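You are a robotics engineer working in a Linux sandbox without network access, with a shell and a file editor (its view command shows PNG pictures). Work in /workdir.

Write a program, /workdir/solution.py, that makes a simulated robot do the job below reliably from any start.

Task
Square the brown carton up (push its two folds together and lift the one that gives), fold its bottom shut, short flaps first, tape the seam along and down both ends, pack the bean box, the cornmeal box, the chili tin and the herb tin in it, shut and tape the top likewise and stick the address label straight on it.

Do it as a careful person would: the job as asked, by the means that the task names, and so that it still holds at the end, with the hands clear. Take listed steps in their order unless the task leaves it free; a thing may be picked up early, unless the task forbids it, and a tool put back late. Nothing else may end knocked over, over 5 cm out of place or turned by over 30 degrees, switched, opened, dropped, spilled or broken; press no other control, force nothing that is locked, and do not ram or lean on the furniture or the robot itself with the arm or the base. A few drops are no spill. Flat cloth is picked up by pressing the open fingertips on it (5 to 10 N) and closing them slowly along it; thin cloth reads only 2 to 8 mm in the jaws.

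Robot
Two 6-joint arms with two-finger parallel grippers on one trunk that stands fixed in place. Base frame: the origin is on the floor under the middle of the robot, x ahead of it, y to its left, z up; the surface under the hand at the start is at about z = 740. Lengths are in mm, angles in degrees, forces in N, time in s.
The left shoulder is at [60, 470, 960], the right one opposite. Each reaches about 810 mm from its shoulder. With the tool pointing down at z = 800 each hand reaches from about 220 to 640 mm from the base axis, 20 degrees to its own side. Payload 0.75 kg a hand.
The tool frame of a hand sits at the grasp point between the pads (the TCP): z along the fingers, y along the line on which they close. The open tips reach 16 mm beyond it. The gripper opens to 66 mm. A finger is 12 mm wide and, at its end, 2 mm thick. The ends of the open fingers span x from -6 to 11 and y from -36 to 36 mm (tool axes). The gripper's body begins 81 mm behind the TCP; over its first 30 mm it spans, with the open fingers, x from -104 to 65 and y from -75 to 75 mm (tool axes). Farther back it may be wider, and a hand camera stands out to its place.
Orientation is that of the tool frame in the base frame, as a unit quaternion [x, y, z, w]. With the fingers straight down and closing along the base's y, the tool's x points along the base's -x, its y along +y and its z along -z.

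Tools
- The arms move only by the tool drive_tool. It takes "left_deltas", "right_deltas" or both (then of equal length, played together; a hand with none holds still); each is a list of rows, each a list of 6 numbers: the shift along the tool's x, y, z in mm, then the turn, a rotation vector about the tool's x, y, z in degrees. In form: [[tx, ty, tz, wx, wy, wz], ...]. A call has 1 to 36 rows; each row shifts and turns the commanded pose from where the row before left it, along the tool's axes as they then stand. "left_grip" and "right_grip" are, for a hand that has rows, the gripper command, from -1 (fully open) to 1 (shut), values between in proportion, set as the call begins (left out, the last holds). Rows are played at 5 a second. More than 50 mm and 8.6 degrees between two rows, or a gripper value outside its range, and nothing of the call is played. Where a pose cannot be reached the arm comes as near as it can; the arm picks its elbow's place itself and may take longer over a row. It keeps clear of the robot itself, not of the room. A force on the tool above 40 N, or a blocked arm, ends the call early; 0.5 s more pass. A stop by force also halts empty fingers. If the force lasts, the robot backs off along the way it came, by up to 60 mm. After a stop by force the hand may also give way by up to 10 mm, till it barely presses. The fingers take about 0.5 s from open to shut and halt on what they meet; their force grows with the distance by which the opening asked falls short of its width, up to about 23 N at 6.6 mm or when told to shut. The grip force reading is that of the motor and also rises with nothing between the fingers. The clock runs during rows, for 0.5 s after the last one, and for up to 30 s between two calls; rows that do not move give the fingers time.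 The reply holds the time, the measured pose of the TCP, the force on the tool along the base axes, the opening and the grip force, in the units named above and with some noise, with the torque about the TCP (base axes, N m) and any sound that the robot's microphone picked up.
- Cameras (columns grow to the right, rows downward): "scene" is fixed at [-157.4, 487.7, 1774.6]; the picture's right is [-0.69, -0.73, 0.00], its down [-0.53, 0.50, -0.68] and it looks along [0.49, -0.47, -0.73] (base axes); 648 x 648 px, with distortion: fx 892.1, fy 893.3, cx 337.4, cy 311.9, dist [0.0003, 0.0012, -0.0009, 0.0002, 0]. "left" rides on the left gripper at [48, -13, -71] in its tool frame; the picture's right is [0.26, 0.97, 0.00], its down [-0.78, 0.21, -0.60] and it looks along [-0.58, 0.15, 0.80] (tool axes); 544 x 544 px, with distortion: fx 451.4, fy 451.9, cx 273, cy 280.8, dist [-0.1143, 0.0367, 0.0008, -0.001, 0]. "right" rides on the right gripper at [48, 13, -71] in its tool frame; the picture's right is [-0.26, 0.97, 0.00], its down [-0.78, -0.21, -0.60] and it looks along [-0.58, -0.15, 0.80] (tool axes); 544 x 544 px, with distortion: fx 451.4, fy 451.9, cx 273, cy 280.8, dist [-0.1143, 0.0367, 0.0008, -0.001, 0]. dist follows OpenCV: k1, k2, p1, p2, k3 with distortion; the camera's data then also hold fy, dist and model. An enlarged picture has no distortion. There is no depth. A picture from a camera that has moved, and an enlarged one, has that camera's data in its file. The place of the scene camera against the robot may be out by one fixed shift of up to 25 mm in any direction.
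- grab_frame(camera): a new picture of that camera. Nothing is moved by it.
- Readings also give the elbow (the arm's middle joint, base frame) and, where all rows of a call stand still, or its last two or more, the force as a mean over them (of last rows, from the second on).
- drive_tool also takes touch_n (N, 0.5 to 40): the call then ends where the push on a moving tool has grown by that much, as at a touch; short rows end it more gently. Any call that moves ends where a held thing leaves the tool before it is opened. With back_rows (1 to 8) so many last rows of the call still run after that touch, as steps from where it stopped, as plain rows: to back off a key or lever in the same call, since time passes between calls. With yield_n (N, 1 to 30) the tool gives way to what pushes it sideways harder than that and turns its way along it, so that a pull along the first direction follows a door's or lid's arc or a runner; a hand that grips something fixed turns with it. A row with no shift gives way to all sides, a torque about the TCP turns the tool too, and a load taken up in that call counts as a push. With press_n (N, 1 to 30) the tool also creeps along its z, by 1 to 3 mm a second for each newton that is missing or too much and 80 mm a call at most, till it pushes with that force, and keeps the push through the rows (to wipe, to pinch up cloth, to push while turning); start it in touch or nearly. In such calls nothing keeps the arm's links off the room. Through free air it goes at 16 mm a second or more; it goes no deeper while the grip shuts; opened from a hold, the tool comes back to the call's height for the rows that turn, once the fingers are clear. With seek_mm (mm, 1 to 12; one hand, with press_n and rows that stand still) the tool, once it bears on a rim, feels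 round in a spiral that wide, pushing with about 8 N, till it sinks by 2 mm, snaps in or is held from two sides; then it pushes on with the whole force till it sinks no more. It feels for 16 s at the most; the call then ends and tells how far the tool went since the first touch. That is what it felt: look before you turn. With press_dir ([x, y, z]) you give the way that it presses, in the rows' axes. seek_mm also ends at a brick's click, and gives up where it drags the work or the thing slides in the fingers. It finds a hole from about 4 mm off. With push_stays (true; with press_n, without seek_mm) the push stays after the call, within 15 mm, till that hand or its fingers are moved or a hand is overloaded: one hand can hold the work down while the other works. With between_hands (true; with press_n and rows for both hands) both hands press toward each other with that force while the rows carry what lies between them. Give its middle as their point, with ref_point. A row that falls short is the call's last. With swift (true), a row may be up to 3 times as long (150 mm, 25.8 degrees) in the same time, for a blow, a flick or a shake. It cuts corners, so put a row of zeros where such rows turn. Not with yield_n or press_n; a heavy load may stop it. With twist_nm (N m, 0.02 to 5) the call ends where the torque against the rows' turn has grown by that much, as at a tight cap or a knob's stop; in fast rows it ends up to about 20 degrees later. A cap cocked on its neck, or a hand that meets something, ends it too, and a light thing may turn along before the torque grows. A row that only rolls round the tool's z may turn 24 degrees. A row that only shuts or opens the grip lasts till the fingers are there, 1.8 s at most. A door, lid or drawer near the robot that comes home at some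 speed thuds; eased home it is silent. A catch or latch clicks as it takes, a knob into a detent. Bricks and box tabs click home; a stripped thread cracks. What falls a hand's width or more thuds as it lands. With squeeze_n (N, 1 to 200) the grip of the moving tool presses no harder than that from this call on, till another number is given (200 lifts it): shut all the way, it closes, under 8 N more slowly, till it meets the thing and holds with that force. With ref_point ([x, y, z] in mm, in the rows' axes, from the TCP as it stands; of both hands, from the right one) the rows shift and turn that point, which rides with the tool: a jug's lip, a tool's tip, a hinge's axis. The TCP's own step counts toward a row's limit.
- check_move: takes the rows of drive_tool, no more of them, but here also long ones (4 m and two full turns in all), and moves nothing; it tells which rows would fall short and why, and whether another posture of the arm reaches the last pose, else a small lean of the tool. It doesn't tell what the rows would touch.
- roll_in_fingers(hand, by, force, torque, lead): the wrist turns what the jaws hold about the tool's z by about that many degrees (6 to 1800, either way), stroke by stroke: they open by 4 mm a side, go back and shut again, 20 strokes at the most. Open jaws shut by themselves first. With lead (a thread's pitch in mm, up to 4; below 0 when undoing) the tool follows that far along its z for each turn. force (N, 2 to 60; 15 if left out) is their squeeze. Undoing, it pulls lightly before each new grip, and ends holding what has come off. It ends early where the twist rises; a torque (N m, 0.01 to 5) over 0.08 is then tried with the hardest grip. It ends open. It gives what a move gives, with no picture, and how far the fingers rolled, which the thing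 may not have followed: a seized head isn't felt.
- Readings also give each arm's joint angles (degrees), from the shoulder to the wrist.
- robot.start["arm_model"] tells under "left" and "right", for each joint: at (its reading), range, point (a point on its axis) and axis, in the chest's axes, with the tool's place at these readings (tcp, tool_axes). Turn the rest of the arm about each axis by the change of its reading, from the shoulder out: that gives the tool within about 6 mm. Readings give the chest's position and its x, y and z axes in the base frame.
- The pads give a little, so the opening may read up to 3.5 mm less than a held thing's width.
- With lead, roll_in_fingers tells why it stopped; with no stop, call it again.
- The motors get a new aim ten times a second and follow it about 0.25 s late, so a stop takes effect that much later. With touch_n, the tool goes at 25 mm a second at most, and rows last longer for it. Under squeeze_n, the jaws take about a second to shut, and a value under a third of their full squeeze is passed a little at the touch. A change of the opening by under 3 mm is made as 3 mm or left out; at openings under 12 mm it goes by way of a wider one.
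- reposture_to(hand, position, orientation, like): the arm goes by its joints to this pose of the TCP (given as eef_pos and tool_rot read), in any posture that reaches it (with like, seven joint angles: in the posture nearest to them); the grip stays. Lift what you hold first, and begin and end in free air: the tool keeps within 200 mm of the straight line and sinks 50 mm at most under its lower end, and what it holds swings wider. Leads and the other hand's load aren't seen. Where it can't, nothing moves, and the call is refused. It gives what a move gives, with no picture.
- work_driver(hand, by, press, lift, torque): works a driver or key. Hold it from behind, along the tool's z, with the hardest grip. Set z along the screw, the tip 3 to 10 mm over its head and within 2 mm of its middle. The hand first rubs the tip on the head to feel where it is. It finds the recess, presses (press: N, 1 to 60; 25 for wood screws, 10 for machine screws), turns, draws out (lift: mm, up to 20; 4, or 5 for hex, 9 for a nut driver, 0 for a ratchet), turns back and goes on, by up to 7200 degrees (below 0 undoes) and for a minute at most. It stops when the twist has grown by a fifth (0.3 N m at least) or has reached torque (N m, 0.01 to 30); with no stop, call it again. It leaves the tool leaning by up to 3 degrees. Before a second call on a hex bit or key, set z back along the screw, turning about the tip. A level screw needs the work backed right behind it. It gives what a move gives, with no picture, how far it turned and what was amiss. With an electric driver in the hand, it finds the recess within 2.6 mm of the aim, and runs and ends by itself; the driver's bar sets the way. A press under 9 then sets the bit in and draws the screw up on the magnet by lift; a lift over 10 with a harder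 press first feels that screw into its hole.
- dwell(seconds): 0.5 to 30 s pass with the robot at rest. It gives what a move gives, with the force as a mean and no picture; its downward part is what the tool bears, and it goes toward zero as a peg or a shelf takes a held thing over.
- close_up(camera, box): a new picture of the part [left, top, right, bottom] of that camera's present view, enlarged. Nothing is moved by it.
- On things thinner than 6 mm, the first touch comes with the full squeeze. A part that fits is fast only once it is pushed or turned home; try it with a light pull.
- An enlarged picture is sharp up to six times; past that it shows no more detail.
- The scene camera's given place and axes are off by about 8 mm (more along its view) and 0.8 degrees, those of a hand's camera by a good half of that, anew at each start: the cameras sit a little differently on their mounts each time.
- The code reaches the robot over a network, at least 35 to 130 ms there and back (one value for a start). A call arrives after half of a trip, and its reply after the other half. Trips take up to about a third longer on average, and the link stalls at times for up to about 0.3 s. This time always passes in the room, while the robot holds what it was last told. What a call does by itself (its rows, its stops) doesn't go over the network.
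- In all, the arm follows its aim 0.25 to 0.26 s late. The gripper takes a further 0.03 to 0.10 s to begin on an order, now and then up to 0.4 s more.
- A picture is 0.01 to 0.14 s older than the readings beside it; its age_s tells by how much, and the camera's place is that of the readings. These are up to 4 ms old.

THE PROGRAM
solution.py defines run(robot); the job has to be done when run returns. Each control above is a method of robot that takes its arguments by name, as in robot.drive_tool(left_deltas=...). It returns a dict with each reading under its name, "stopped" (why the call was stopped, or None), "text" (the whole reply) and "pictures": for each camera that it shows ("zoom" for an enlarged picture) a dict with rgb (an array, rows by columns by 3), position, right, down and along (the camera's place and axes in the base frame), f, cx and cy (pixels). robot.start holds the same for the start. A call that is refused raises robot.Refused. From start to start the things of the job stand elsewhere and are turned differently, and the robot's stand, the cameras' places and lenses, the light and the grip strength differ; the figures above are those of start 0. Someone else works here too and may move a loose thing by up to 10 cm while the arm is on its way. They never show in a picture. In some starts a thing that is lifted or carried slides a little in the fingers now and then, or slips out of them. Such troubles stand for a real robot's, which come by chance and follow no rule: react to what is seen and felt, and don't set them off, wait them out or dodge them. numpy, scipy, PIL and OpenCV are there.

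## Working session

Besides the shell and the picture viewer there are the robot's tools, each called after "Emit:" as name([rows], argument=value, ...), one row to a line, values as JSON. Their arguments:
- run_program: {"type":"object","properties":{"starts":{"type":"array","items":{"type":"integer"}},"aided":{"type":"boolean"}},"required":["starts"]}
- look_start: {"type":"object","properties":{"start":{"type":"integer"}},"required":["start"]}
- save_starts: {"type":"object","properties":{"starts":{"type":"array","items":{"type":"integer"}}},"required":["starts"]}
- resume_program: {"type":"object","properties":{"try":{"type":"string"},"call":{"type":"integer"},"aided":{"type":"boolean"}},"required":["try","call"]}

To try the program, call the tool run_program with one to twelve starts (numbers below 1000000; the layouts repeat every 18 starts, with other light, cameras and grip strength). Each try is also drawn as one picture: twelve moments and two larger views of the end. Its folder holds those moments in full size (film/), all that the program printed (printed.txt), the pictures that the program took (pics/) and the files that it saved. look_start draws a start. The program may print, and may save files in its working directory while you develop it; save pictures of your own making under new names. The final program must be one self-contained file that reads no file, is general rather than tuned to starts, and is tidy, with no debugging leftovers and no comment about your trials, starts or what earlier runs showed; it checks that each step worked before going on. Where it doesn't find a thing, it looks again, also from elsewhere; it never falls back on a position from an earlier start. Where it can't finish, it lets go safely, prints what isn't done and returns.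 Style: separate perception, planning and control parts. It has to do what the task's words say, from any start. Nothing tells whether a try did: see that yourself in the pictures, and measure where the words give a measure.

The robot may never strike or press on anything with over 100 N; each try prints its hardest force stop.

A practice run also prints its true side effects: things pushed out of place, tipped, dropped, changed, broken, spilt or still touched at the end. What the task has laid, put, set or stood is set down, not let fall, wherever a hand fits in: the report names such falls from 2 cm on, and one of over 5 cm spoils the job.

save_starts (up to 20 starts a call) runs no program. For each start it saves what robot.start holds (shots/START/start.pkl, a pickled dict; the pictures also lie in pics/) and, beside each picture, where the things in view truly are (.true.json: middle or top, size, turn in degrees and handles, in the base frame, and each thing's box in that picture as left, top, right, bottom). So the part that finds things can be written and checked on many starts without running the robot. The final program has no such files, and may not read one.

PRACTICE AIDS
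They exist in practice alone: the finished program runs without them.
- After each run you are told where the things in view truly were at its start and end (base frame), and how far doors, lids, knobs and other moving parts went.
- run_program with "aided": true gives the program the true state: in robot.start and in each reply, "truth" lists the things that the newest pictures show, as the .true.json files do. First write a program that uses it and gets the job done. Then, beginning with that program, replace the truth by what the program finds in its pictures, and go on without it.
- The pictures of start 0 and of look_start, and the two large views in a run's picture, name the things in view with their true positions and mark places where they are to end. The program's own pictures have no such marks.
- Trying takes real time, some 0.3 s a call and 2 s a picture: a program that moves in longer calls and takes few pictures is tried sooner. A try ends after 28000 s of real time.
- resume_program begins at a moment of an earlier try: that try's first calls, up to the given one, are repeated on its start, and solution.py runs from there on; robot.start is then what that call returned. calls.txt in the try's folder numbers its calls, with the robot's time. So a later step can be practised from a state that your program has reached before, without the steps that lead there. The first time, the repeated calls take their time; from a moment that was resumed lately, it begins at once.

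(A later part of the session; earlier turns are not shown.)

```bash
cd /workdir && ls && cat dev/exp.py && cat dev/stub.py && wc -l parts/*.py && cat build sum last
```

```text
build
dev
last
parts
pics
py
runs
shots
solution.py
start0
sum
from stage import *
def run(robot):
    P,J,first=begin(robot); H=J.hands; P.quiet=True
    J.scene.carton=None
    spot=J.place_flat()
    def truth():
        P.peek(spot.p-Y*70,300); t=P.truth['brown carton']
        ang=[v['now'] for k,v in sorted(P.truth.items()) if 'now' in v and 'wall' in k]
        return level(*t['centre'][:2],TABLE,t['yaw']+90),ang,t.get('tilt')
    def stop(spot,corner,ln,roll):
        R=spot.R@axes(lean(-Y,ln),x=-X); low=2*sind(ln)
        if roll: return tip_at(spot@vec(0,HALF_LENGTH,low),R,(0,33,0))
        return tip_at(spot@vec(0,HALF_LENGTH+2,low),R)
    def tips(): return H.pose('left')@FINGERTIP,H.pose('right')@(FINGERTIP-Y*33)
    t0,a,_=truth(); log('est',spot.p,spot.yaw,'true',t0.p,t0.yaw,a); off=t0.inv()@spot
    for ln,roll in ((20,1),(35,1),(48,1),(35,0),(45,0),(27,0),(55,0)):
        for rise in (1,-1,-3,-5):
            spot=truth()[0]@off
            if norm(spot.p-J.sites.flat.p)>25 or abs(spot.yaw-J.sites.flat.yaw)>7:
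                H.move({h:H.pose(h).ahead(-50) for h in HANDS}); spot=J.place_flat()
            out={h:spot.y*SIDE[h] for h in HANDS}
            L=stop(spot,2,ln,roll); Rr=lambda ang:fold_hook(spot,ang).moved(Z*rise)
            st={'left':L.moved(out['left']*8),'right':Rr(2).moved(out['right']*8)}
            if any(H.pose(h).gap(st[h])[0]>40 or H.pose(h).gap(st[h])[1]>4 for h in HANDS):
                for h,o in (('right',FULL_OPENING),('left',66*roll)): J.travel(h,st[h].ahead(-50),o)
            H.move({h:st[h].moved(Z*6) for h in HANDS},step=12)
            H.move({'left':pressing(st['left'],-3*Z),'right':st['right']},step=4); H.settle('right')
            z0=tips()[1][2]; res=[]
            try:
                H.move({'left':pressing(L,4*out['right']-3*Z),'right':pressing(Rr(2),4*out['left'])},step=4,hold=1)
                z1=tips()[1][2]
                for f,ang in ((8,2),(10,5),(14,5),(18,5),(22,5),(26,5),(26,10)):
                    H.move({'left':pressing(L,f*out['right']-3*Z),'right':pressing(Rr(ang),f*out['left'])},step=5,hold=1)
                    a,b=tips(); d=norm(a-b)
                    if ang==2: z2=b[2]; d0=d; continue
                    _,an,tl=truth(); res.append(f"{f}N z{b[2]:.0f} d{d-d0:.1f} th{min(an):.1f}")
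                    if min(an)>4.5 or d<d0-7: break
                H.move({'left':pressing(L,4*out['right']-3*Z),'right':pressing(Rr(5),4*out['left'])},step=5)
                H.move({'left':L,'right':Rr(2)},step=4)
            except Trouble as e: res.append(str(e)[:40]); d=0; d0=100
            log(f'L{ln}/{roll} y{spot.p[1]:.0f} rise {rise} z {z0:.1f} {z1:.1f} {z2:.1f} d0 {d0:.1f} |',' | '.join(res))
            top=fold_hook(spot,2).moved(spot.y*25+Z*3)
            H.move({'right':[st['right'].moved(Z*14),top.moved(Z*10),pressing(top,-20*Z)]},step=8,hold=1)
            H.move({'left':[pressing(L.moved(out['left']*12),12*out['left']),L.moved(out['left']*15+Z*3),st['left'].moved(out['left']*5+Z*14)]},step=5)
            H.move({'right':[top.moved(Z*12),st['right'].moved(out['right']*5+Z*14)]},step=8)
            if min(an)<4.5 and rise<0: break
import sys, shutil, traceback
sys.path.insert(0,'/workdir/dev')
def run(robot):
    shutil.copy('/workdir/dev/exp.py','exp_used.txt'); shutil.copy('/workdir/dev/sol.py','sol_used.txt')
    import exp
    try: exp.run(robot)
    except Exception: exp.log(traceback.format_exc()[-900:])
    19 parts/00_head.py
   135 parts/10_geometry.py
   111 parts/20_arm.py
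   157 parts/30_things.py
   183 parts/40_views.py
   183 parts/45_finding.py
    80 parts/50_routes.py
   194 parts/55_moves.py
   132 parts/57_choices.py
   203 parts/60_control.py
   220 parts/65_skills.py
   621 parts/70_job.py
    20 parts/80_run.py
  2258 total
#!/bin/bash
cd /workdir; first=1; for f in parts/*.py; do [ $first = 1 ] || printf '\n\n'; first=0; cat $f; done > dev/sol.py
#!/bin/bash
# sum RUN [pattern]: short summary of each start of a run
for d in /workdir/runs/$1_start*; do echo "--- ${d##*_start}: $(grep '^== CK' $d/log.txt | tail -1)"; grep -E "TROUBLE|RETRY|STOP|OOR|ALL DONE|Error|real time${2:+|$2}" $d/log.txt | cut -c1-${W:-200} | tail -${N:-12}; done
#!/bin/bash
# last [cols size [files]]: print log of newest run and montage
d=$(ls -dt /workdir/runs/* | head -1); [ -n "$R" ] && d=/workdir/runs/$R; echo $d; cd $d; cut -c1-${W:-200} log.txt | tail -${N:-60}; tail -5 printed.txt | cut -c1-300
if [ -n "$1" ]; then c=$1; s=$2; shift; shift; /workdir/py -c "import cv2,numpy;cv2.imwrite('/workdir/pics/a.jpg',numpy.zeros((8,8),numpy.uint8))"; /workdir/py /workdir/dev/mont.py $c $s ${@:-v*.jpg} 2>/dev/null; fi
```

```bash
cd /workdir && cat parts/70_job.py
```

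```text
# ======================================================================================================================
# The job
# ======================================================================================================================

# From where the standing carton is looked at, in this order: hand, azimuth, tilt and distance.
VIEWPOINTS = [("left", -60, 55, 400), ("right", 150, 12, 350), ("right", 75, 66, 380), ("left", -80, 30, 380),
              ("right", 40, 45, 420), ("left", -35, 45, 420)]
# From where the tape on each face is looked at, and by how much it differs from the card at the least.
TAPE_VIEWPOINTS = {TOP: [("right", 150, 12, 350), ("right", 100, 42, 300), ("left", -80, 42, 300), ("right", 60, 20, 300)],
                   FAR: [("right", 135, 45, 280), ("right", 170, 25, 280)],
                   NEAR: [("right", 45, 45, 280), ("left", -45, 45, 300)]}
TAPE_CONTRAST = 0.12


class Job(Worker):
    """The steps of the job, each of which checks its own outcome."""

    RETRIES = 5

    def __init__(self, robot):
        super().__init__(robot)
        self.sites = self.lying = self.holding = self.gun_home = None
        self.hook_rise, self.squeeze_torque, self.label_laid = -0.7, 7.6, False

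    def attempt(self, step):
        """Does a step; after trouble it frees the hands, looks at the carton again and does what is left of the step."""
        for retry in range(self.RETRIES + 1):
            try:
                if retry:
                    self.recover()
                return step()
            except Trouble:
                if retry == self.RETRIES:
                    raise

    def free_hands(self):
        """Draws both hands back from the work and puts down what they carry. A peeled label has no place but the carton."""
        for hand in ("right", "left"):
            if self.arms[hand].load is None and 0.5 < self.hands.opening(hand) < 8:
                self.hands.grip(hand, 30)
            if hand == "left":
                self.let_up()
            self.back_off(hand)
        for hand, arm in self.arms.items():
            if arm.load is not None and arm.load.name != "label":
                self.check_hold(hand)
                if arm.load.name in GOODS:
                    self.set_down(hand, self.scene.spots[arm.load.name])
                else:
                    self.put_gun_back()

    def recover(self):
        self.free_hands()
        if self.scene.carton is not None and self.scene.carton.pose.z[2] > 0.5:
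            self.sight_carton([hand for hand in HANDS if self.arms[hand].load is None])

    def give_up(self):
        """Leaves the work with the hands empty and clear, as far as they can be got so."""
        for act in (self.free_hands, self.free_hands, self.finish):
            with contextlib.suppress(Trouble):
                act()

    def seek(self, name):
        self.let_up()
        return super().seek(name)

    def stands_in(self, name, room):
        return gap_between(blocks_of(GOODS[name], self.scene.spots[name]), room) < -8

    def make_room(self):
        """Chooses where to work, and moves the goods that stand there, or that could not be fetched once the carton does."""
        spots = self.scene.spots
        self.sites = choose_sites(self.spaces([*GOODS, "flat carton", "table"]), spots["flat carton"])
        room = working_room(self.sites, spots["flat carton"])
        carton = Carton.standing(upright_spot(self.sites.station), 90, (0, -28, 0, -28), True).blocks()

        def later(name):
            return self.spaces([name, "flat carton"], carton)["left"]

        for _ in range(2 * len(GOODS)):
            hindering = [name for name in GOODS if self.stands_in(name, room)]
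            remote = [name for name in GOODS if best_grasp(later(name), spots[name], goods_grasps(name))[0] < 6]
            if not any(self.bring(name, later(name), goods_grasps(name, (0, 12, -12)), room) for name in hindering + remote):
                break
        if hindering:
            raise Trouble("the goods could not be put aside")

    def sight_flat(self):
        last = self.scene.spots["flat carton"]
        self.park("left")
        view = self.look("right", last @ vec(0, -HALF_WIDTH, 0), 30, 12, 420)
        spot = find([view], FLAT, last, 130, 45) or self.seek("flat carton")
        (x, y, yaw), _, _ = fit_outline([view], "brown", lambda v: Carton.lying(level(v[0], v[1], TABLE, v[2]), 2).solids(),
                                        (*spot.p[:2], spot.yaw), (8, 8, 3), (9, 6, 4, 3))
        self.scene.spots["flat carton"] = level(x, y, TABLE, yaw)
        return self.scene.spots["flat carton"]

    def place_flat(self):
        """Drags the flat carton, one end at a time, to where both hands reach its folds; gives its spot."""
        goal = self.sites.flat
        for _ in range(8):
            spot = self.sight_flat()
            misses = {along: norm(goal @ (Y * along) - spot @ (Y * along)) for along in (70, -220)}
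            if max(misses.values()) < 14:
                return spot
            along = 70 if misses[70] > 14 else -220
            space = self.space("right", ["flat carton", "table"], 0)
            ways = [[flat_drag(spot.blend(goal, share), along, turn) for share in (0, 0.5, 1)] for turn in range(0, 360, 30)]
            way = max(ways, key=lambda poses: space.rate(poses) - abs(self.arms["right"].chain.solve(poses[0])[5]) / 50)
            self.travel("right", way[0].moved(Z * 40), 0)
            self.hands.move({"right": way[0].moved(Z * 3)}, step=12)
            self.hands.move({"right": way[:1] * 5 + way[1:]}, step=10, press_n=6)
            self.hands.withdraw("right", Z * 50)
        raise Trouble("the flat carton could not be drawn into place")

    def sight_tube(self, spot):
        """Finds the lying carton, however far it is open; gives its spot and its corner's angle."""
        def build(values):
            return Carton.lying(level(*values[:2], TABLE, values[2]), values[3])

        starts = [(spot.p[0], spot.p[1] + shift, spot.yaw, corner) for corner in range(2, 136, 22) for shift in (-50, 0, 50, 100)]
        views, middle = [], spot @ vec(-30, 0, 75)
        for round_ in range(2):
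            views += [self.look("right", middle, 40 + 40 * round_, 35, 400), self.look("left", middle, -55 - 25 * round_, 45, 420)]
            values = find_carton(views, build, starts, (16, 16, 5, 10))
            if values is not None:
                self.scene.spots.pop("flat carton", None)
                self.scene.carton, self.lying = build(values), level(*values[:2], TABLE, values[2])
                return self.lying, max(values[3], 2)
        raise Trouble("the carton is not to be made out")

    def lift_fold(self, spot, corner):
        """Pushes the folds together and lifts the right one.

        That takes a hook at just the fold's height: lower, the carton comes up flat; higher, the hook slips over it.
        """
        hands, rise = self.hands, self.hook_rise
        outward = {hand: spot.y * SIDE[hand] for hand in HANDS}
        starts = {"left": fold_stop(spot, corner).moved(outward["left"] * 8),
                  "right": fold_hook(spot, corner).moved(outward["right"] * 8 + Z * rise)}

        def squeeze(stages):
            hands.move({"left": [pressing(fold_stop(spot, angle), force * outward["right"] - 3 * Z) for angle, force in stages],
                        "right": [pressing(fold_hook(spot, angle).moved(Z * rise * (angle < 20)), force * outward["left"])
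                                  for angle, force in stages]}, step=7)

        for hand, opening in (("right", FULL_OPENING), ("left", 0)):
            self.travel(hand, starts[hand].ahead(-50), opening)
        hands.move({hand: starts[hand].moved(Z * 6) for hand in HANDS}, step=12)
        hands.move({"left": pressing(starts["left"], -3 * Z), "right": starts["right"]}, step=4)
        hands.settle("right")
        most = squeeze_limit(spot, self.squeeze_torque)
        stages = (2.1, 12), (4, 0.9 * most), (10, most), (20, 16), (32, 9), (45, 5)
        squeeze([(corner, 3)] + [stage for stage in stages if stage[0] > corner])
        view = self.snap("right")
        if max((corner, 45), key=lambda angle: likeness([view], "brown", Carton.lying(spot, angle).solids())) < 45:
            span = norm(hands.pose("left") @ FINGERTIP - hands.pose("right") @ (FINGERTIP - Y * FULL_OPENING / 2))
            if span > 2 * (HALF_LENGTH + HALF_WIDTH) - 10:
                self.hook_rise, self.squeeze_torque = rise + 2, 8.8
                squeeze([(20, 3), (corner, 0)])
            else:
                self.hook_rise = rise - 2.5
            hands.move({hand: self.hands.pose(hand).moved(outward[hand] * 10).ahead(-50) for hand in HANDS})
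            raise Trouble("the fold did not give")

    def bend_over(self, spot, corner):
        """Opens the carton on, and bends it so far past square that it springs back to square; gives its spot."""
        hands, tube = self.hands, spot.moved(spot.y * ((self.sites.tube.p - spot.p) @ spot.y))
        stages = [(spot.blend(tube, share), corner + (90 - corner) * share) for share in np.linspace(0.1, 1, 10)]
        hands.move({"left": [pressing(fold_stop(*stage).moved(Z * 3), -4 * spot.y) for stage in stages],
                    "right": [pressing(fold_hook(*stage), 4 * spot.y) for stage in stages]}, step=12)
        hands.move({"right": pressing(top_drag(tube, 90), 4 * spot.y - 18 * Z)}, step=5, turn=3)
        away = fold_stop(tube, 90).ahead(-30)
        hands.move({"left": [away, away.moved(tube.y * 110 + Z * 130)]})
        hands.move({"right": [pressing(top_drag(tube, angle), np.interp(angle, (100, 135), (-18, -7)) * Z + 3 * spot.y)
                              for angle in np.linspace(94, 135, 10)]}, step=8)
        hands.call("dwell", seconds=8)
        hands.move({"right": [pressing(top_drag(tube, angle), -4 * Z) for angle in np.linspace(130, 105, 6)]
                    + [top_drag(tube, 100).moved(Z * 50)]}, step=12)
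        return tube

    def square(self):
        spot, corner = (None, 2) if self.lying is None else self.sight_tube(self.lying)
        if corner < 6:
            self.scene.spots.setdefault("flat carton", spot)
            self.scene.carton = None
            spot = self.lying = self.place_flat()
        if corner < 80:
            self.lift_fold(spot, corner)
            self.lying = self.bend_over(spot, max(corner, 45))
            self.scene.carton = Carton.lying(self.lying, 90)
            if self.sight_tube(self.lying)[1] < 80:
                raise Trouble("the carton would not stay square")

    def stand(self):
        """Takes the tube by a short flap and stands it on the station, bottom up."""
        hands, tube = self.hands, self.scene.carton
        if tube.pose.z[2] < 0.5:
            goal, pinch = Carton.standing(self.sites.station, tube.corner, (0, 0, 0, 0), False), flap_pinch(tube)
            self.park("left")
            self.travel("right", (tube.pose @ pinch).ahead(-40), 40)
            hands.move({"right": tube.pose @ pinch}, step=12)
            if not 0.5 < hands.grip("right", 0, squeeze_n=200) < 7:
                hands.move({"right": (tube.pose @ pinch).ahead(-40)}, opening={"right": 40})
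                self.sight_tube(self.lying)
                raise Trouble("the flap is not in the hand")
            hands.move({"right": [frame @ pinch for frame in turning_up(tube, goal)]}, step=20)
            self.scene.carton = goal
            hands.move({"right": goal.pose @ pinch}, step=6)
            hands.grip("right", 30)
            hands.move({"right": (goal.pose @ pinch).ahead(-50)}, step=15)
        self.sight_carton()

    def sight_carton(self, hands=HANDS):
        """Finds the standing carton again: where it is, how square it is and how its upper flaps stand."""
        known = self.scene.carton

        def build(values):
            return Carton(level(*values[:2], known.pose.p[2], values[2]), values[3], values[4:], known.lower)

        place = vec(*known.pose.p[:2], known.pose.yaw, known.corner)
        starts = [np.r_[place, known.upper]]
        starts += [np.r_[place, known.with_flaps({side: angle}).upper] for side in range(4) for angle in (0, 45)]
        starts += [np.r_[place, known.with_flaps({LEFT: 53, RIGHT: 53}).upper]]
        views = []
        for hand, *viewpoint in (entry for entry in VIEWPOINTS if entry[0] in hands):
            views.append(self.look(hand, known.pose.p - Z * 25, *viewpoint))
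            if len(views) == 3:
                starts += [starts[0] + np.r_[x, y, np.zeros(6)] for x in (-60, 0, 60) for y in (-60, 0, 60)]
            values = find_carton(views, build, starts, (12, 12, 4, 3, 12, 12, 12, 12)) if len(views) > 1 else None
            if values is not None:
                self.scene.carton = build(values)
                return self.scene.carton
        raise Trouble("the carton is not to be made out")

    def fold_short(self, side):
        """Bends a short flap so far in that it stays nearly shut."""
        hands, carton = self.hands, self.scene.carton
        farthest = 131 if carton.lower.any() else 138

        def pull(angle, depth):
            return flap_pull(carton, side, angle, 1, 1 if side == FAR else -1, depth, 46 if side == FAR else 42)

        first = max(carton.upper[side] - 4, -10)
        self.travel("right", pull(first, -35), 0)
        hands.move({"right": [pull(angle, np.interp(angle, (first, first + 3, 30, 60), (0, 8, 6, 2)))
                              for angle in np.r_[first, np.linspace(first + 3, farthest, 24)]]}, step=10)
        hands.call("dwell", seconds=6)
        hands.move({"right": [pull(122, 0), pull(108, 0), pull(108, -130)]})
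        self.scene.carton = carton.with_flaps({side: 78})

    def fold_shorts(self):
        for side in (FAR, NEAR):
            if self.scene.carton.upper[side] < 65:
                self.park("left")
                self.fold_short(side)
                if self.sight_carton().upper[side] < 65:
                    raise Trouble("a short flap did not stay in")

    def fold_longs(self):
        """Folds the long flaps over the short ones, which the right hand holds down till the first one covers them.

        Ends with the left hand holding both shut.
        """
        hands, carton = self.hands, self.scene.carton

        def push(side, first, last, depth):
            return [flap_push(carton, side, angle, depth) for angle in np.linspace(first, last, int(abs(last - first) / 5) + 2)]

        covered = max(carton.upper[[LEFT, RIGHT]]) > 28
        if covered:
            carton = self.scene.carton = carton.with_flaps({side: min(carton.upper[side], 40) for side in (LEFT, RIGHT)})
        else:
            self.travel("right", short_flap_hold(carton, 110), FULL_OPENING)
        self.travel("left", flap_push(carton, LEFT, carton.upper[LEFT], -25), 0)
        if not covered:
            hands.move({"right": short_flap_hold(carton, 35)})
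            hands.move({"right": short_flap_hold(carton, -6)}, step=6)
< truncated lines 279-345 >
...es:
            while True:
                goal = gun_at(carton, face, *(place + shift[::2]), gains[0] * vec(*force))
                hands.move({"right": goal._replace(pose=goal.pose.moved(carton.pose.y * shift[1]))}, step=6, turn=2)
                taken = vec(*place) if hands.heard("rip") else taken
                if len(gains) == 1 or norm(place - taken) < 1.1 * TAPE_STRETCH or (face != TOP and place[1] > -4):
                    break
                gains.pop(0)
            error = (hands.pose("right") @ roller - self.arms["right"].aim @ roller) @ carton.pose.R
            if face == NEAR:
                error[2] -= gun_droop(hands.opening("right"))
            shift -= 0.5 * (error + shift) * (into == 0)
            if face == TOP:
                shift[2] += 0.3 * (hands.force("right")[2] + GUN_WEIGHT + gains[0] * force[1])
            shift = np.clip(shift, -16, 16)
            yield norm(place - taken), error @ into

    def tape_far_end(self, carton):
        """Rolls tape up the far wall and over its rim."""
        hands, touch = self.hands, HALF_LENGTH + CARD + ROLLER
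        self.hold_down(carton, -55)
        self.travel("right", gun_at(carton, FAR, touch + 32, -48).pose)
        hands.move({"right": gun_at(carton, FAR, touch + 14, -48)}, step=10)
        hands.move({"right": gun_at(carton, FAR, touch, -48, (-4, 0))}, step=5, turn=2)
        for _ in self.roll(carton, FAR, [(touch, z) for z in range(-44, 13, 4)], (-7.3, 0)):
            pass
        hands.move({"right": [gun_at(carton, FAR, touch + 10, 20), gun_at(carton, FAR, touch + 14, 40)]}, step=8, turn=2)

    def tape_top(self, carton, first, drag):
        """Rolls tape along the seam from a place on; the left hand makes way once half of it holds the flaps.

        drag is the push along the seam that the gun is rocked by. False if the tape stopped coming off.
        """
        hands, top = self.hands, ROLLER + CARD / 2
        if first > -8:
            self.hold_down(carton, -55)
        else:
            self.let_up()
        self.travel("right", gun_at(carton, TOP, first, top + 34).pose)
        hands.move({"right": gun_at(carton, TOP, first, top + 10)}, step=10)
        way = np.r_[first, first, np.arange(first, -HALF_LENGTH - 3, -6)]
        for along, (bare, _) in zip(way, self.roll(carton, TOP, [(x, top) for x in way], (-drag, -13.5))):
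            if bare > 2.2 * TAPE_STRETCH or along + bare < TAPE_STRETCH - HALF_LENGTH - 3:
                break
            if along < -8 and bare < TAPE_STRETCH:
                self.let_up()
        hands.move({"right": gun_at(carton, TOP, along, top + 26)}, step=10)
        return bare < 2.2 * TAPE_STRETCH

    def turn_wrist(self, pose):
        """Takes the gun to a pose that needs the wrist bent the other way; through the straight wrist it goes by the joints."""
        arm, bend = self.arms["right"], np.sign(self.arms["right"].q[4])
        way = arm.chain.turn_over(arm.q, arm.chain.solve(pose, -bend), GUN_HELD.inv().p)
        before, after = ([q for q in way if q[4] * sign > 6] for sign in (bend, -bend))
        self.hands.move({"right": [arm.q, *before]}, step=15)
        self.hands.anchor("right", after[0])
        self.hands.move({"right": after}, step=15)

    def tape_near_end(self, carton):
        """Sets the roller well under the rim, rolls it up there and then down the near wall, and draws the gun away till
        the tape parts.
        """
        hands, touch = self.hands, -HALF_LENGTH - CARD - ROLLER
        self.let_up()
        self.travel("right", gun_at(carton, TOP, touch, 45).pose)
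        self.turn_wrist(gun_at(carton, NEAR, touch - 14, 24).pose)
        self.hold_down(carton, 5)
        hands.move({"right": gun_at(carton, NEAR, touch - 14, -28)}, step=10)
        hands.move({"right": gun_at(carton, NEAR, touch, -28, (2, 0))}, step=5, hold=1)
        way = np.r_[-26, -20, -14, -9, -5, -3, np.arange(-8, -44, -5)]
        for height, (_, ahead) in zip(way, self.roll(carton, NEAR, [(touch, z) for z in way], (6.8, -0.5))):
            if ahead > 11:
                break
        hands.move({"right": gun_at(carton, NEAR, touch - 10, height + 6)}, step=6, turn=2)
        hands.move({"right": [gun_at(carton, NEAR, touch - 14, 20), gun_at(carton, NEAR, touch - 20, 110)]}, step=15)
        self.let_up()

    def sight_tape(self):
        """For each face, the stretches of the seam that have no tape."""
        carton, bare = self.scene.carton, {}
        for face, viewpoints in TAPE_VIEWPOINTS.items():
            stretches = carton.stretches(face)
            contrasts = np.full(len(stretches), np.nan)
            for hand, *viewpoint in viewpoints:
                unseen = [stretch.p for stretch, contrast in zip(stretches, contrasts) if not contrast > TAPE_CONTRAST]
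                if unseen:
                    view = self.look(hand, np.mean(unseen, 0), *viewpoint)
                    contrasts = np.fmax(contrasts, [tape_contrast(view, stretch) for stretch in align(view, carton).stretches(face)])
            bare[face] = [stretch for stretch, contrast in zip(stretches, contrasts) if not contrast > TAPE_CONTRAST]
        return bare

    def tape(self):
        """Tapes the seam and both ends, and goes over what is still bare with a fresh hold on the gun.

        The near end is always come to along the top, on which the gun rights itself in the fingers.
        """
        bare = {face: self.scene.carton.stretches(face) for face in (FAR, TOP, NEAR)}
        for _ in range(6):
            if self.holding is None:
                if min(self.sight_carton().upper[[LEFT, RIGHT]]) < 70:
                    self.fold_longs()
                    bare[TOP] = self.scene.carton.stretches(TOP)
                else:
                    bare = self.sight_tape()
            if not any(bare.values()):
                return
            carton, laid, drag = self.scene.carton, True, 0.5
            self.take_gun()
            if bare[FAR]:
                self.tape_far_end(carton)
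                bare[FAR], drag = [], 3.2
            if bare[TOP] or bare[NEAR]:
                along = max([-50] + [(carton.pose.inv() @ stretch.p)[0] for stretch in bare[TOP]])
                laid = self.tape_top(carton, min(along + TAPE_STRETCH, HALF_LENGTH - 10 - 3.5 * drag), drag)
            if bare[NEAR] and laid:
                self.tape_near_end(carton)
            self.put_gun_back()
            if laid:
                self.let_up()
        raise Trouble("the tape did not take")

    def flip(self):
        """Clamps the carton between both hands' fingertips and turns it over in the air.

        It swings ahead by its weight and friction drags it on past upright, so the hands roll too far and then back.
        """
        hands, carton = self.hands, self.scene.carton
        if carton.lower.any():
            return
        first, last = level(*carton.pose.p[:2], TABLE, carton.pose.yaw), upright_spot(self.sites.station)

        def clamp(spot, rise, gap, roll):
            return {hand: wall_clamp(spot.moved(Z * rise), hand, gap, roll) for hand in HANDS}

        for hand, pose in clamp(first, 0, 45, 90).items():
            self.travel(hand, pose, 0)
        hands.move(clamp(first, 0, 12, 90), step=15)
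        hands.settle(*HANDS)
        hands.move(clamp(first, 0, -8, 90), step=5, hold=2)
        way = [clamp(first.blend(last, turn / 225), min(60 + turn, 110), -8, 90 + turn) for turn in range(0, 226, 15)]
        way += [clamp(last, 60 + turn, -8, 270 + turn) for turn in (30, 15, 0)]
        hands.move({hand: [poses[hand] for poses in way] for hand in HANDS}, step=15)
        self.scene.carton = Carton.standing(last, 180 - carton.corner, carton.lower, True)
        hands.move(clamp(last, 15, -8, 270), step=12)
        hands.move(clamp(last, -2, -8, 270), step=5, hold=2)
        hands.move(clamp(last, 0, 30, 270), step=10)
        hands.move(clamp(last, 110, 60, 270))
        self.sight_carton()

    def bend_longs(self, sense, farthest):
        """Bends both long flaps at once, so that the carton stays put: outward (sense -1) or back in (1)."""
        hands, carton, sides = self.hands, self.scene.carton, {"left": LEFT, "right": RIGHT}

        def touch(hand, angle, depth):
            pose = flap_pull(carton, sides[hand], angle, sense, -sense * SIDE[hand], 0, 46 if sense < 0 else -35)
            return pose.moved(-Z * depth if sense < 0 else -Y * SIDE[hand] * depth)

        starts = {hand: sense * carton.upper[side] for hand, side in sides.items()}
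        for hand in HANDS:
            self.travel(hand, touch(hand, starts[hand], -35), 0)
        hands.move({hand: [touch(hand, angle, 3) for angle in np.linspace(starts[hand], farthest, 12)] for hand in HANDS}, step=8, hold=2)
        hands.move({hand: [touch(hand, angle, -10) for angle in (farthest - 15, farthest - 30)]
                    + [touch(hand, farthest - 30, -10).moved(Z * 60)] for hand in HANDS}, step=15)
        self.scene.carton = carton.with_flaps(dict.fromkeys(sides.values(), sense * (farthest - 27)))
        self.sight_carton()

    def spread(self):
        if max(self.scene.carton.upper[[LEFT, RIGHT]]) > -18:
            self.bend_longs(-1, 63)
        if max(self.scene.carton.upper[[LEFT, RIGHT]]) > -18:
            raise Trouble("the long flaps did not stay spread")

    def unspread(self):
        if min(self.scene.carton.upper[[LEFT, RIGHT]]) < -12:
            self.bend_longs(1, 12)
        if min(self.scene.carton.upper[[LEFT, RIGHT]]) < -12:
            raise Trouble("the long flaps did not stay upright")

    def fetch(self, name):
        """Gets a box or tin into the right hand's reach, putting others aside where they hinder that; gives the grasp."""
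        spots, grasps = self.scene.spots, packing_grasps(name)
        room = [Box(self.scene.carton.pose, (-170, 0, -WALL), (60, HALF_WIDTH + 210, 0)), Box(spots[name], (-170, -90, 0), (170, 90, 50))]
        others = [other for other in GOODS if other != name and other in spots and self.stands_in(other, room)]
        for other in [None, *others]:
            if other:
                self.shift(other, free_places(self.scene, other, room))
            space = self.spaces([name])["right"]
            if best_grasp(space, spots[name], grasps)[0] > 5 or self.bring(name, space, grasps, []):
                return best_grasp(space, spots[name], grasps)[1]
        raise Trouble(f"the {name} cannot be brought to the right hand")

    def pack(self, name):
        """Sets a box or tin into the carton with the right hand."""
        hands, grasp = self.hands, self.fetch(name)
        self.park("left")
        self.pick("right", name, grasp)
        pose = packing_pose(self.scene.carton, name, grasp)
        self.travel("right", pose.moved(Z * 190), without=[name])
        self.check_hold("right")
        hands.settle("right")
        hands.move({"right": pose.moved(Z * 15)}, step=20)
        hands.move({"right": pose}, step=5)
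        self.arms["right"].load = None
        del self.scene.spots[name]
        hands.grip("right", 58)
        hands.move({"right": [pose.ahead(-20), pose.ahead(-20).moved(Z * 170)]}, step=20)

    def pack_all(self):
        for name in GOODS:
            if name in self.scene.spots:
                self.pack(name)
        carton, missing = self.sight_carton(), list(GOODS)
        floor = level(*carton.pose.p[:2], TABLE + 2 * CARD, carton.pose.yaw)
        for azimuth in (150, 30, 270):
            if missing:
                view = self.look("right", floor.p, azimuth, 6, 380)
                missing = [name for name in missing if find([view], GOODS[name]._replace(least=0.3), floor, 95) is None]
        for name in missing:
            self.scene.spots[name] = self.seek(name)
        if missing:
            raise Trouble(f"the {missing[0]} is not in the carton")

    def peel_label(self, place):
        """The left hand peels the label off its feeder and holds it over a place."""
        hands, arm = self.hands, self.arms["left"]
        if arm.load is None:
            self.park("right")
            view = self.look("left", self.scene.spots["label"].p + Z * LABEL_HEIGHT, -20, 20, 280)
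            feeder = self.verify(view, "label").moved(Z * LABEL_HEIGHT)
            self.travel("left", label_pinch(feeder, -95, 10), 20)
            hands.move({"left": [label_pinch(feeder, -72, 0), label_pinch(feeder, -48, 0)]}, step=6)
            hands.settle("left")
            self.grasp("left", Load("label", BASE, np.array([[0, 0, 50, 40]]), 0, Z * 50), 200)
            hands.move({"left": [label_pinch(feeder, *at) for at in ((-48, 15), (-75, 60), (-85, 110), (-85, 170))]}, step=12)
        hands.move({"left": label_pinch(place, -17, 125)})
        hanging = Box(place @ Pose((-17, 0, 125), rot(Y, 47)), (35, -25, -1), (90, 25, 1))
        for azimuth in (120, 75):
            view = self.look("right", hanging.pose.p, azimuth, 35, 300)
            if np.median(view.sample(view.tint("bright"), view.project(hanging.balls()[:, :3]))) > 0.7:
                return
        arm.load = None
        raise Trouble("the label is not in the hand")

    def lay_label(self, place):
        """The left hand lets the label down on a place, where the right one tacks it."""
        hands = self.hands
        self.travel("right", dab(place, 50, 70).moved(-Y * 130), 0)
        hands.move({"left": label_pinch(place, -17, 100)}, step=10)
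        hands.settle("left")
        hands.move({"left": [label_pinch(place, *at) for at in ((-17, 80), (-17, 66), (-27, 45), (-38, 22), (-42, 13))]}, step=5)
        hands.move({"right": [dab(place, 30, 40).moved(-Y * 20), dab(place, 30, 14)]})
        hands.move({"right": pressing(dab(place, 30, 0), -6 * Z)}, step=4, hold=2)
        self.arms["left"].load, self.label_laid = None, True
        hands.grip("left", 10)
        hands.move({"left": label_pinch(place, -70, 16)}, step=5)
        hands.move({"left": label_pinch(place, -110, 70).moved(Y * 100)})

    def label(self):
        """Sticks the label on the left flap, over the tape's edge, and dabs it down all along."""
        place = self.scene.carton.pose @ Pose((0, 30, CARD / 2))
        if self.label_laid:
            self.travel("right", dab(place, 30, 50), 0)
        else:
            self.peel_label(place)
            self.lay_label(place)
        way = [dab(place, 30, 18)]
        for along in (10, -15, -45, 45):
            way += [dab(place, along, 18), *[pressing(dab(place, along, 0), -6 * Z)] * 3, dab(place, along, 18)]
        self.hands.move({"right": way}, step=8)
        for azimuth in (90, 150):
            spot = find([self.look("right", place.p, azimuth, 15, 330)], STUCK_LABEL, place, 40, 30)
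            if spot is not None and abs(wrap(spot.yaw - place.yaw, 180)) < 8:
                return
        raise Trouble("the label does not lie straight on the carton")

    def finish(self):
        self.park(*HANDS)
```

```bash
cd /workdir && sed -n 276,348p parts/70_job.py && cat parts/80_run.py
```

```text
        if not covered:
            hands.move({"right": short_flap_hold(carton, 35)})
            hands.move({"right": short_flap_hold(carton, -6)}, step=6)
            hands.move({"left": push(LEFT, carton.upper[LEFT], 35, 6)}, step=8, hold=1)
            hands.move({"right": [short_flap_hold(carton, 40), short_flap_hold(carton, 110),
                                  short_flap_hold(carton, 120).moved(-carton.pose.y * 100)]})
        hands.move({"left": push(LEFT, carton.upper[LEFT] if covered else 35, 88, 3)}, step=10, hold=8)
        keep = [flap_keep(carton, angle, np.interp(angle, (50, 90), (0, 8))) for angle in range(27, 91, 7)]
        hands.move({"left": push(LEFT, 80, 32, -7) + [keep[0].pose.moved(Z * 30)] + keep}, step=12)
        self.scene.carton = carton.with_flaps({LEFT: 85})
        self.travel("right", flap_push(carton, RIGHT, carton.upper[RIGHT], -25), 0)
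        hands.move({"right": push(RIGHT, carton.upper[RIGHT], 50, 6) + push(RIGHT, 55, 85, 3) + [seam_hold(carton, -1)]}, step=8)
        hands.call("dwell", seconds=3)
        hands.move({"left": [keep[-1].pose.moved(carton.pose.y * y + Z * z) for y, z in ((5, 30), (50, 110))]}, step=15)
        self.scene.carton = carton.with_flaps({LEFT: 88, RIGHT: 85, FAR: 88, NEAR: 88})
        self.hold_down(self.sight_carton(["left"]), -55)
        hands.move({"right": [seam_hold(carton, 35), seam_hold(carton, 70).moved(-carton.pose.y * 70)]})
        self.scene.carton = self.scene.carton.with_flaps(dict.fromkeys(range(4), 90))
        if min(self.sight_carton(["right"]).upper[[LEFT, RIGHT]]) < 70:
            raise Trouble("a long flap did not stay shut")

    def hold_down(self, carton, along):
        """The left hand presses both long flaps shut, and the carton onto the table."""
        if self.holding != along:
            self.let_up()
            self.travel("left", straddle(carton, along, 75).moved(carton.pose.y * 6), FULL_OPENING)
            self.holding = along
            self.hands.move({"left": [straddle(carton, along, 8), pressing(straddle(carton, along, 0), -22 * Z)]}, step=10)

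    def let_up(self):
        if self.holding is not None:
            carton, along, self.holding = self.scene.carton, self.holding, None
            self.hands.move({"left": [straddle(carton, along, 30), straddle(carton, along, 75).moved(carton.pose.y * 150)]})

    def take_gun(self):
        hands, arm, spot = self.hands, self.arms["right"], self.scene.spots["tape gun"]
        spot = self.verify(self.look("right", spot @ vec(-160, 40, 40), spot.yaw, 20, 340), "tape gun")
        self.gun_home = self.gun_home or spot
        pose = handy_gun_spot(arm.chain, spot).moved(Z * GUN_HEIGHT) @ GUN_GRASP
        self.travel("right", pose.ahead(-90), 48)
        hands.settle("right")
        hands.move({"right": pose}, step=15)
        balls = np.vstack([block.balls() for block in blocks_of(GUN, GUN_HELD.inv() @ Pose(-Z * GUN_HEIGHT))])
        self.grasp("right", Load("tape gun", GUN_HELD, balls, GUN_WEIGHT, GUN_HELD.inv() @ GUN_CENTRE), 7, 200)
        hands.move({"right": pose.moved(Z * 120)}, step=15, hold=4)
        self.check_hold("right")

    def put_gun_back(self):
        hands, arm = self.hands, self.arms["right"]
        spot = handy_gun_spot(arm.chain, self.gun_home)
        pose = spot.moved(Z * GUN_HEIGHT) @ GUN_HELD
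        if arm.q[4] < 0:
            self.turn_wrist(gun_at(self.scene.carton, TOP, -HALF_LENGTH - CARD - ROLLER, 120).pose)
        self.travel("right", pose.moved(Z * 110), without=["tape gun"])
        hands.move({"right": pose.moved(Z * 30)}, step=20)
        hands.settle("right")
        hands.move({"right": pose.moved(Z * 7)}, step=6)
        arm.load, self.scene.spots["tape gun"] = None, spot
        hands.grip("right", 40)
        hands.move({"right": [pose.moved(Z * 7).ahead(-40), pose.ahead(-110)]}, step=15)

    def roll(self, carton, face, places, force):
        """Rolls the gun through places along and above the seam; it makes up for the arm's lag, and presses harder where
        no tape comes off.

        Yields for each place how far it lies from the last rip, and how far the hand has gone on for want of a surface.
        """
        hands, roller, shift, taken = self.hands, GUN_HELD.inv().p, np.zeros(3), vec(*places[0])
        into, gains = {FAR: -X, TOP: -Z, NEAR: X}[face], [1.0, 1.08, 1.16]
        for place in places:
            while True:
                goal = gun_at(carton, face, *(place + shift[::2]), gains[0] * vec(*force))
                hands.move({"right": goal._replace(pose=goal.pose.moved(carton.pose.y * shift[1]))}, step=6, turn=2)
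# Each step of the job: what it does, and the method of Job that does it.
STEPS = [("finding the things", "survey"), ("making room", "make_room"), ("squaring the carton", "square"),
         ("standing it bottom up", "stand"),
         ("folding the bottom's short flaps", "fold_shorts"), ("folding the bottom's long flaps", "fold_longs"),
         ("taping the bottom", "tape"), ("turning the carton over", "flip"), ("spreading the top flaps", "spread"),
         ("packing", "pack_all"), ("folding the top's short flaps", "fold_shorts"),
         ("raising the top's long flaps", "unspread"), ("folding the top's long flaps", "fold_longs"),
         ("taping the top", "tape"), ("sticking the label on", "label"), ("clearing the hands", "finish")]


def run(robot):
    job = Job(robot)
    for number, (_, method) in enumerate(STEPS):
        try:
            job.attempt(getattr(job, method))
        except Exception as trouble:
            job.give_up()
            print(f"Stopped: {trouble}. Not done: {', '.join(what for what, _ in STEPS[number:])}.")
            return
    print("The carton is packed, taped and labelled.")
```

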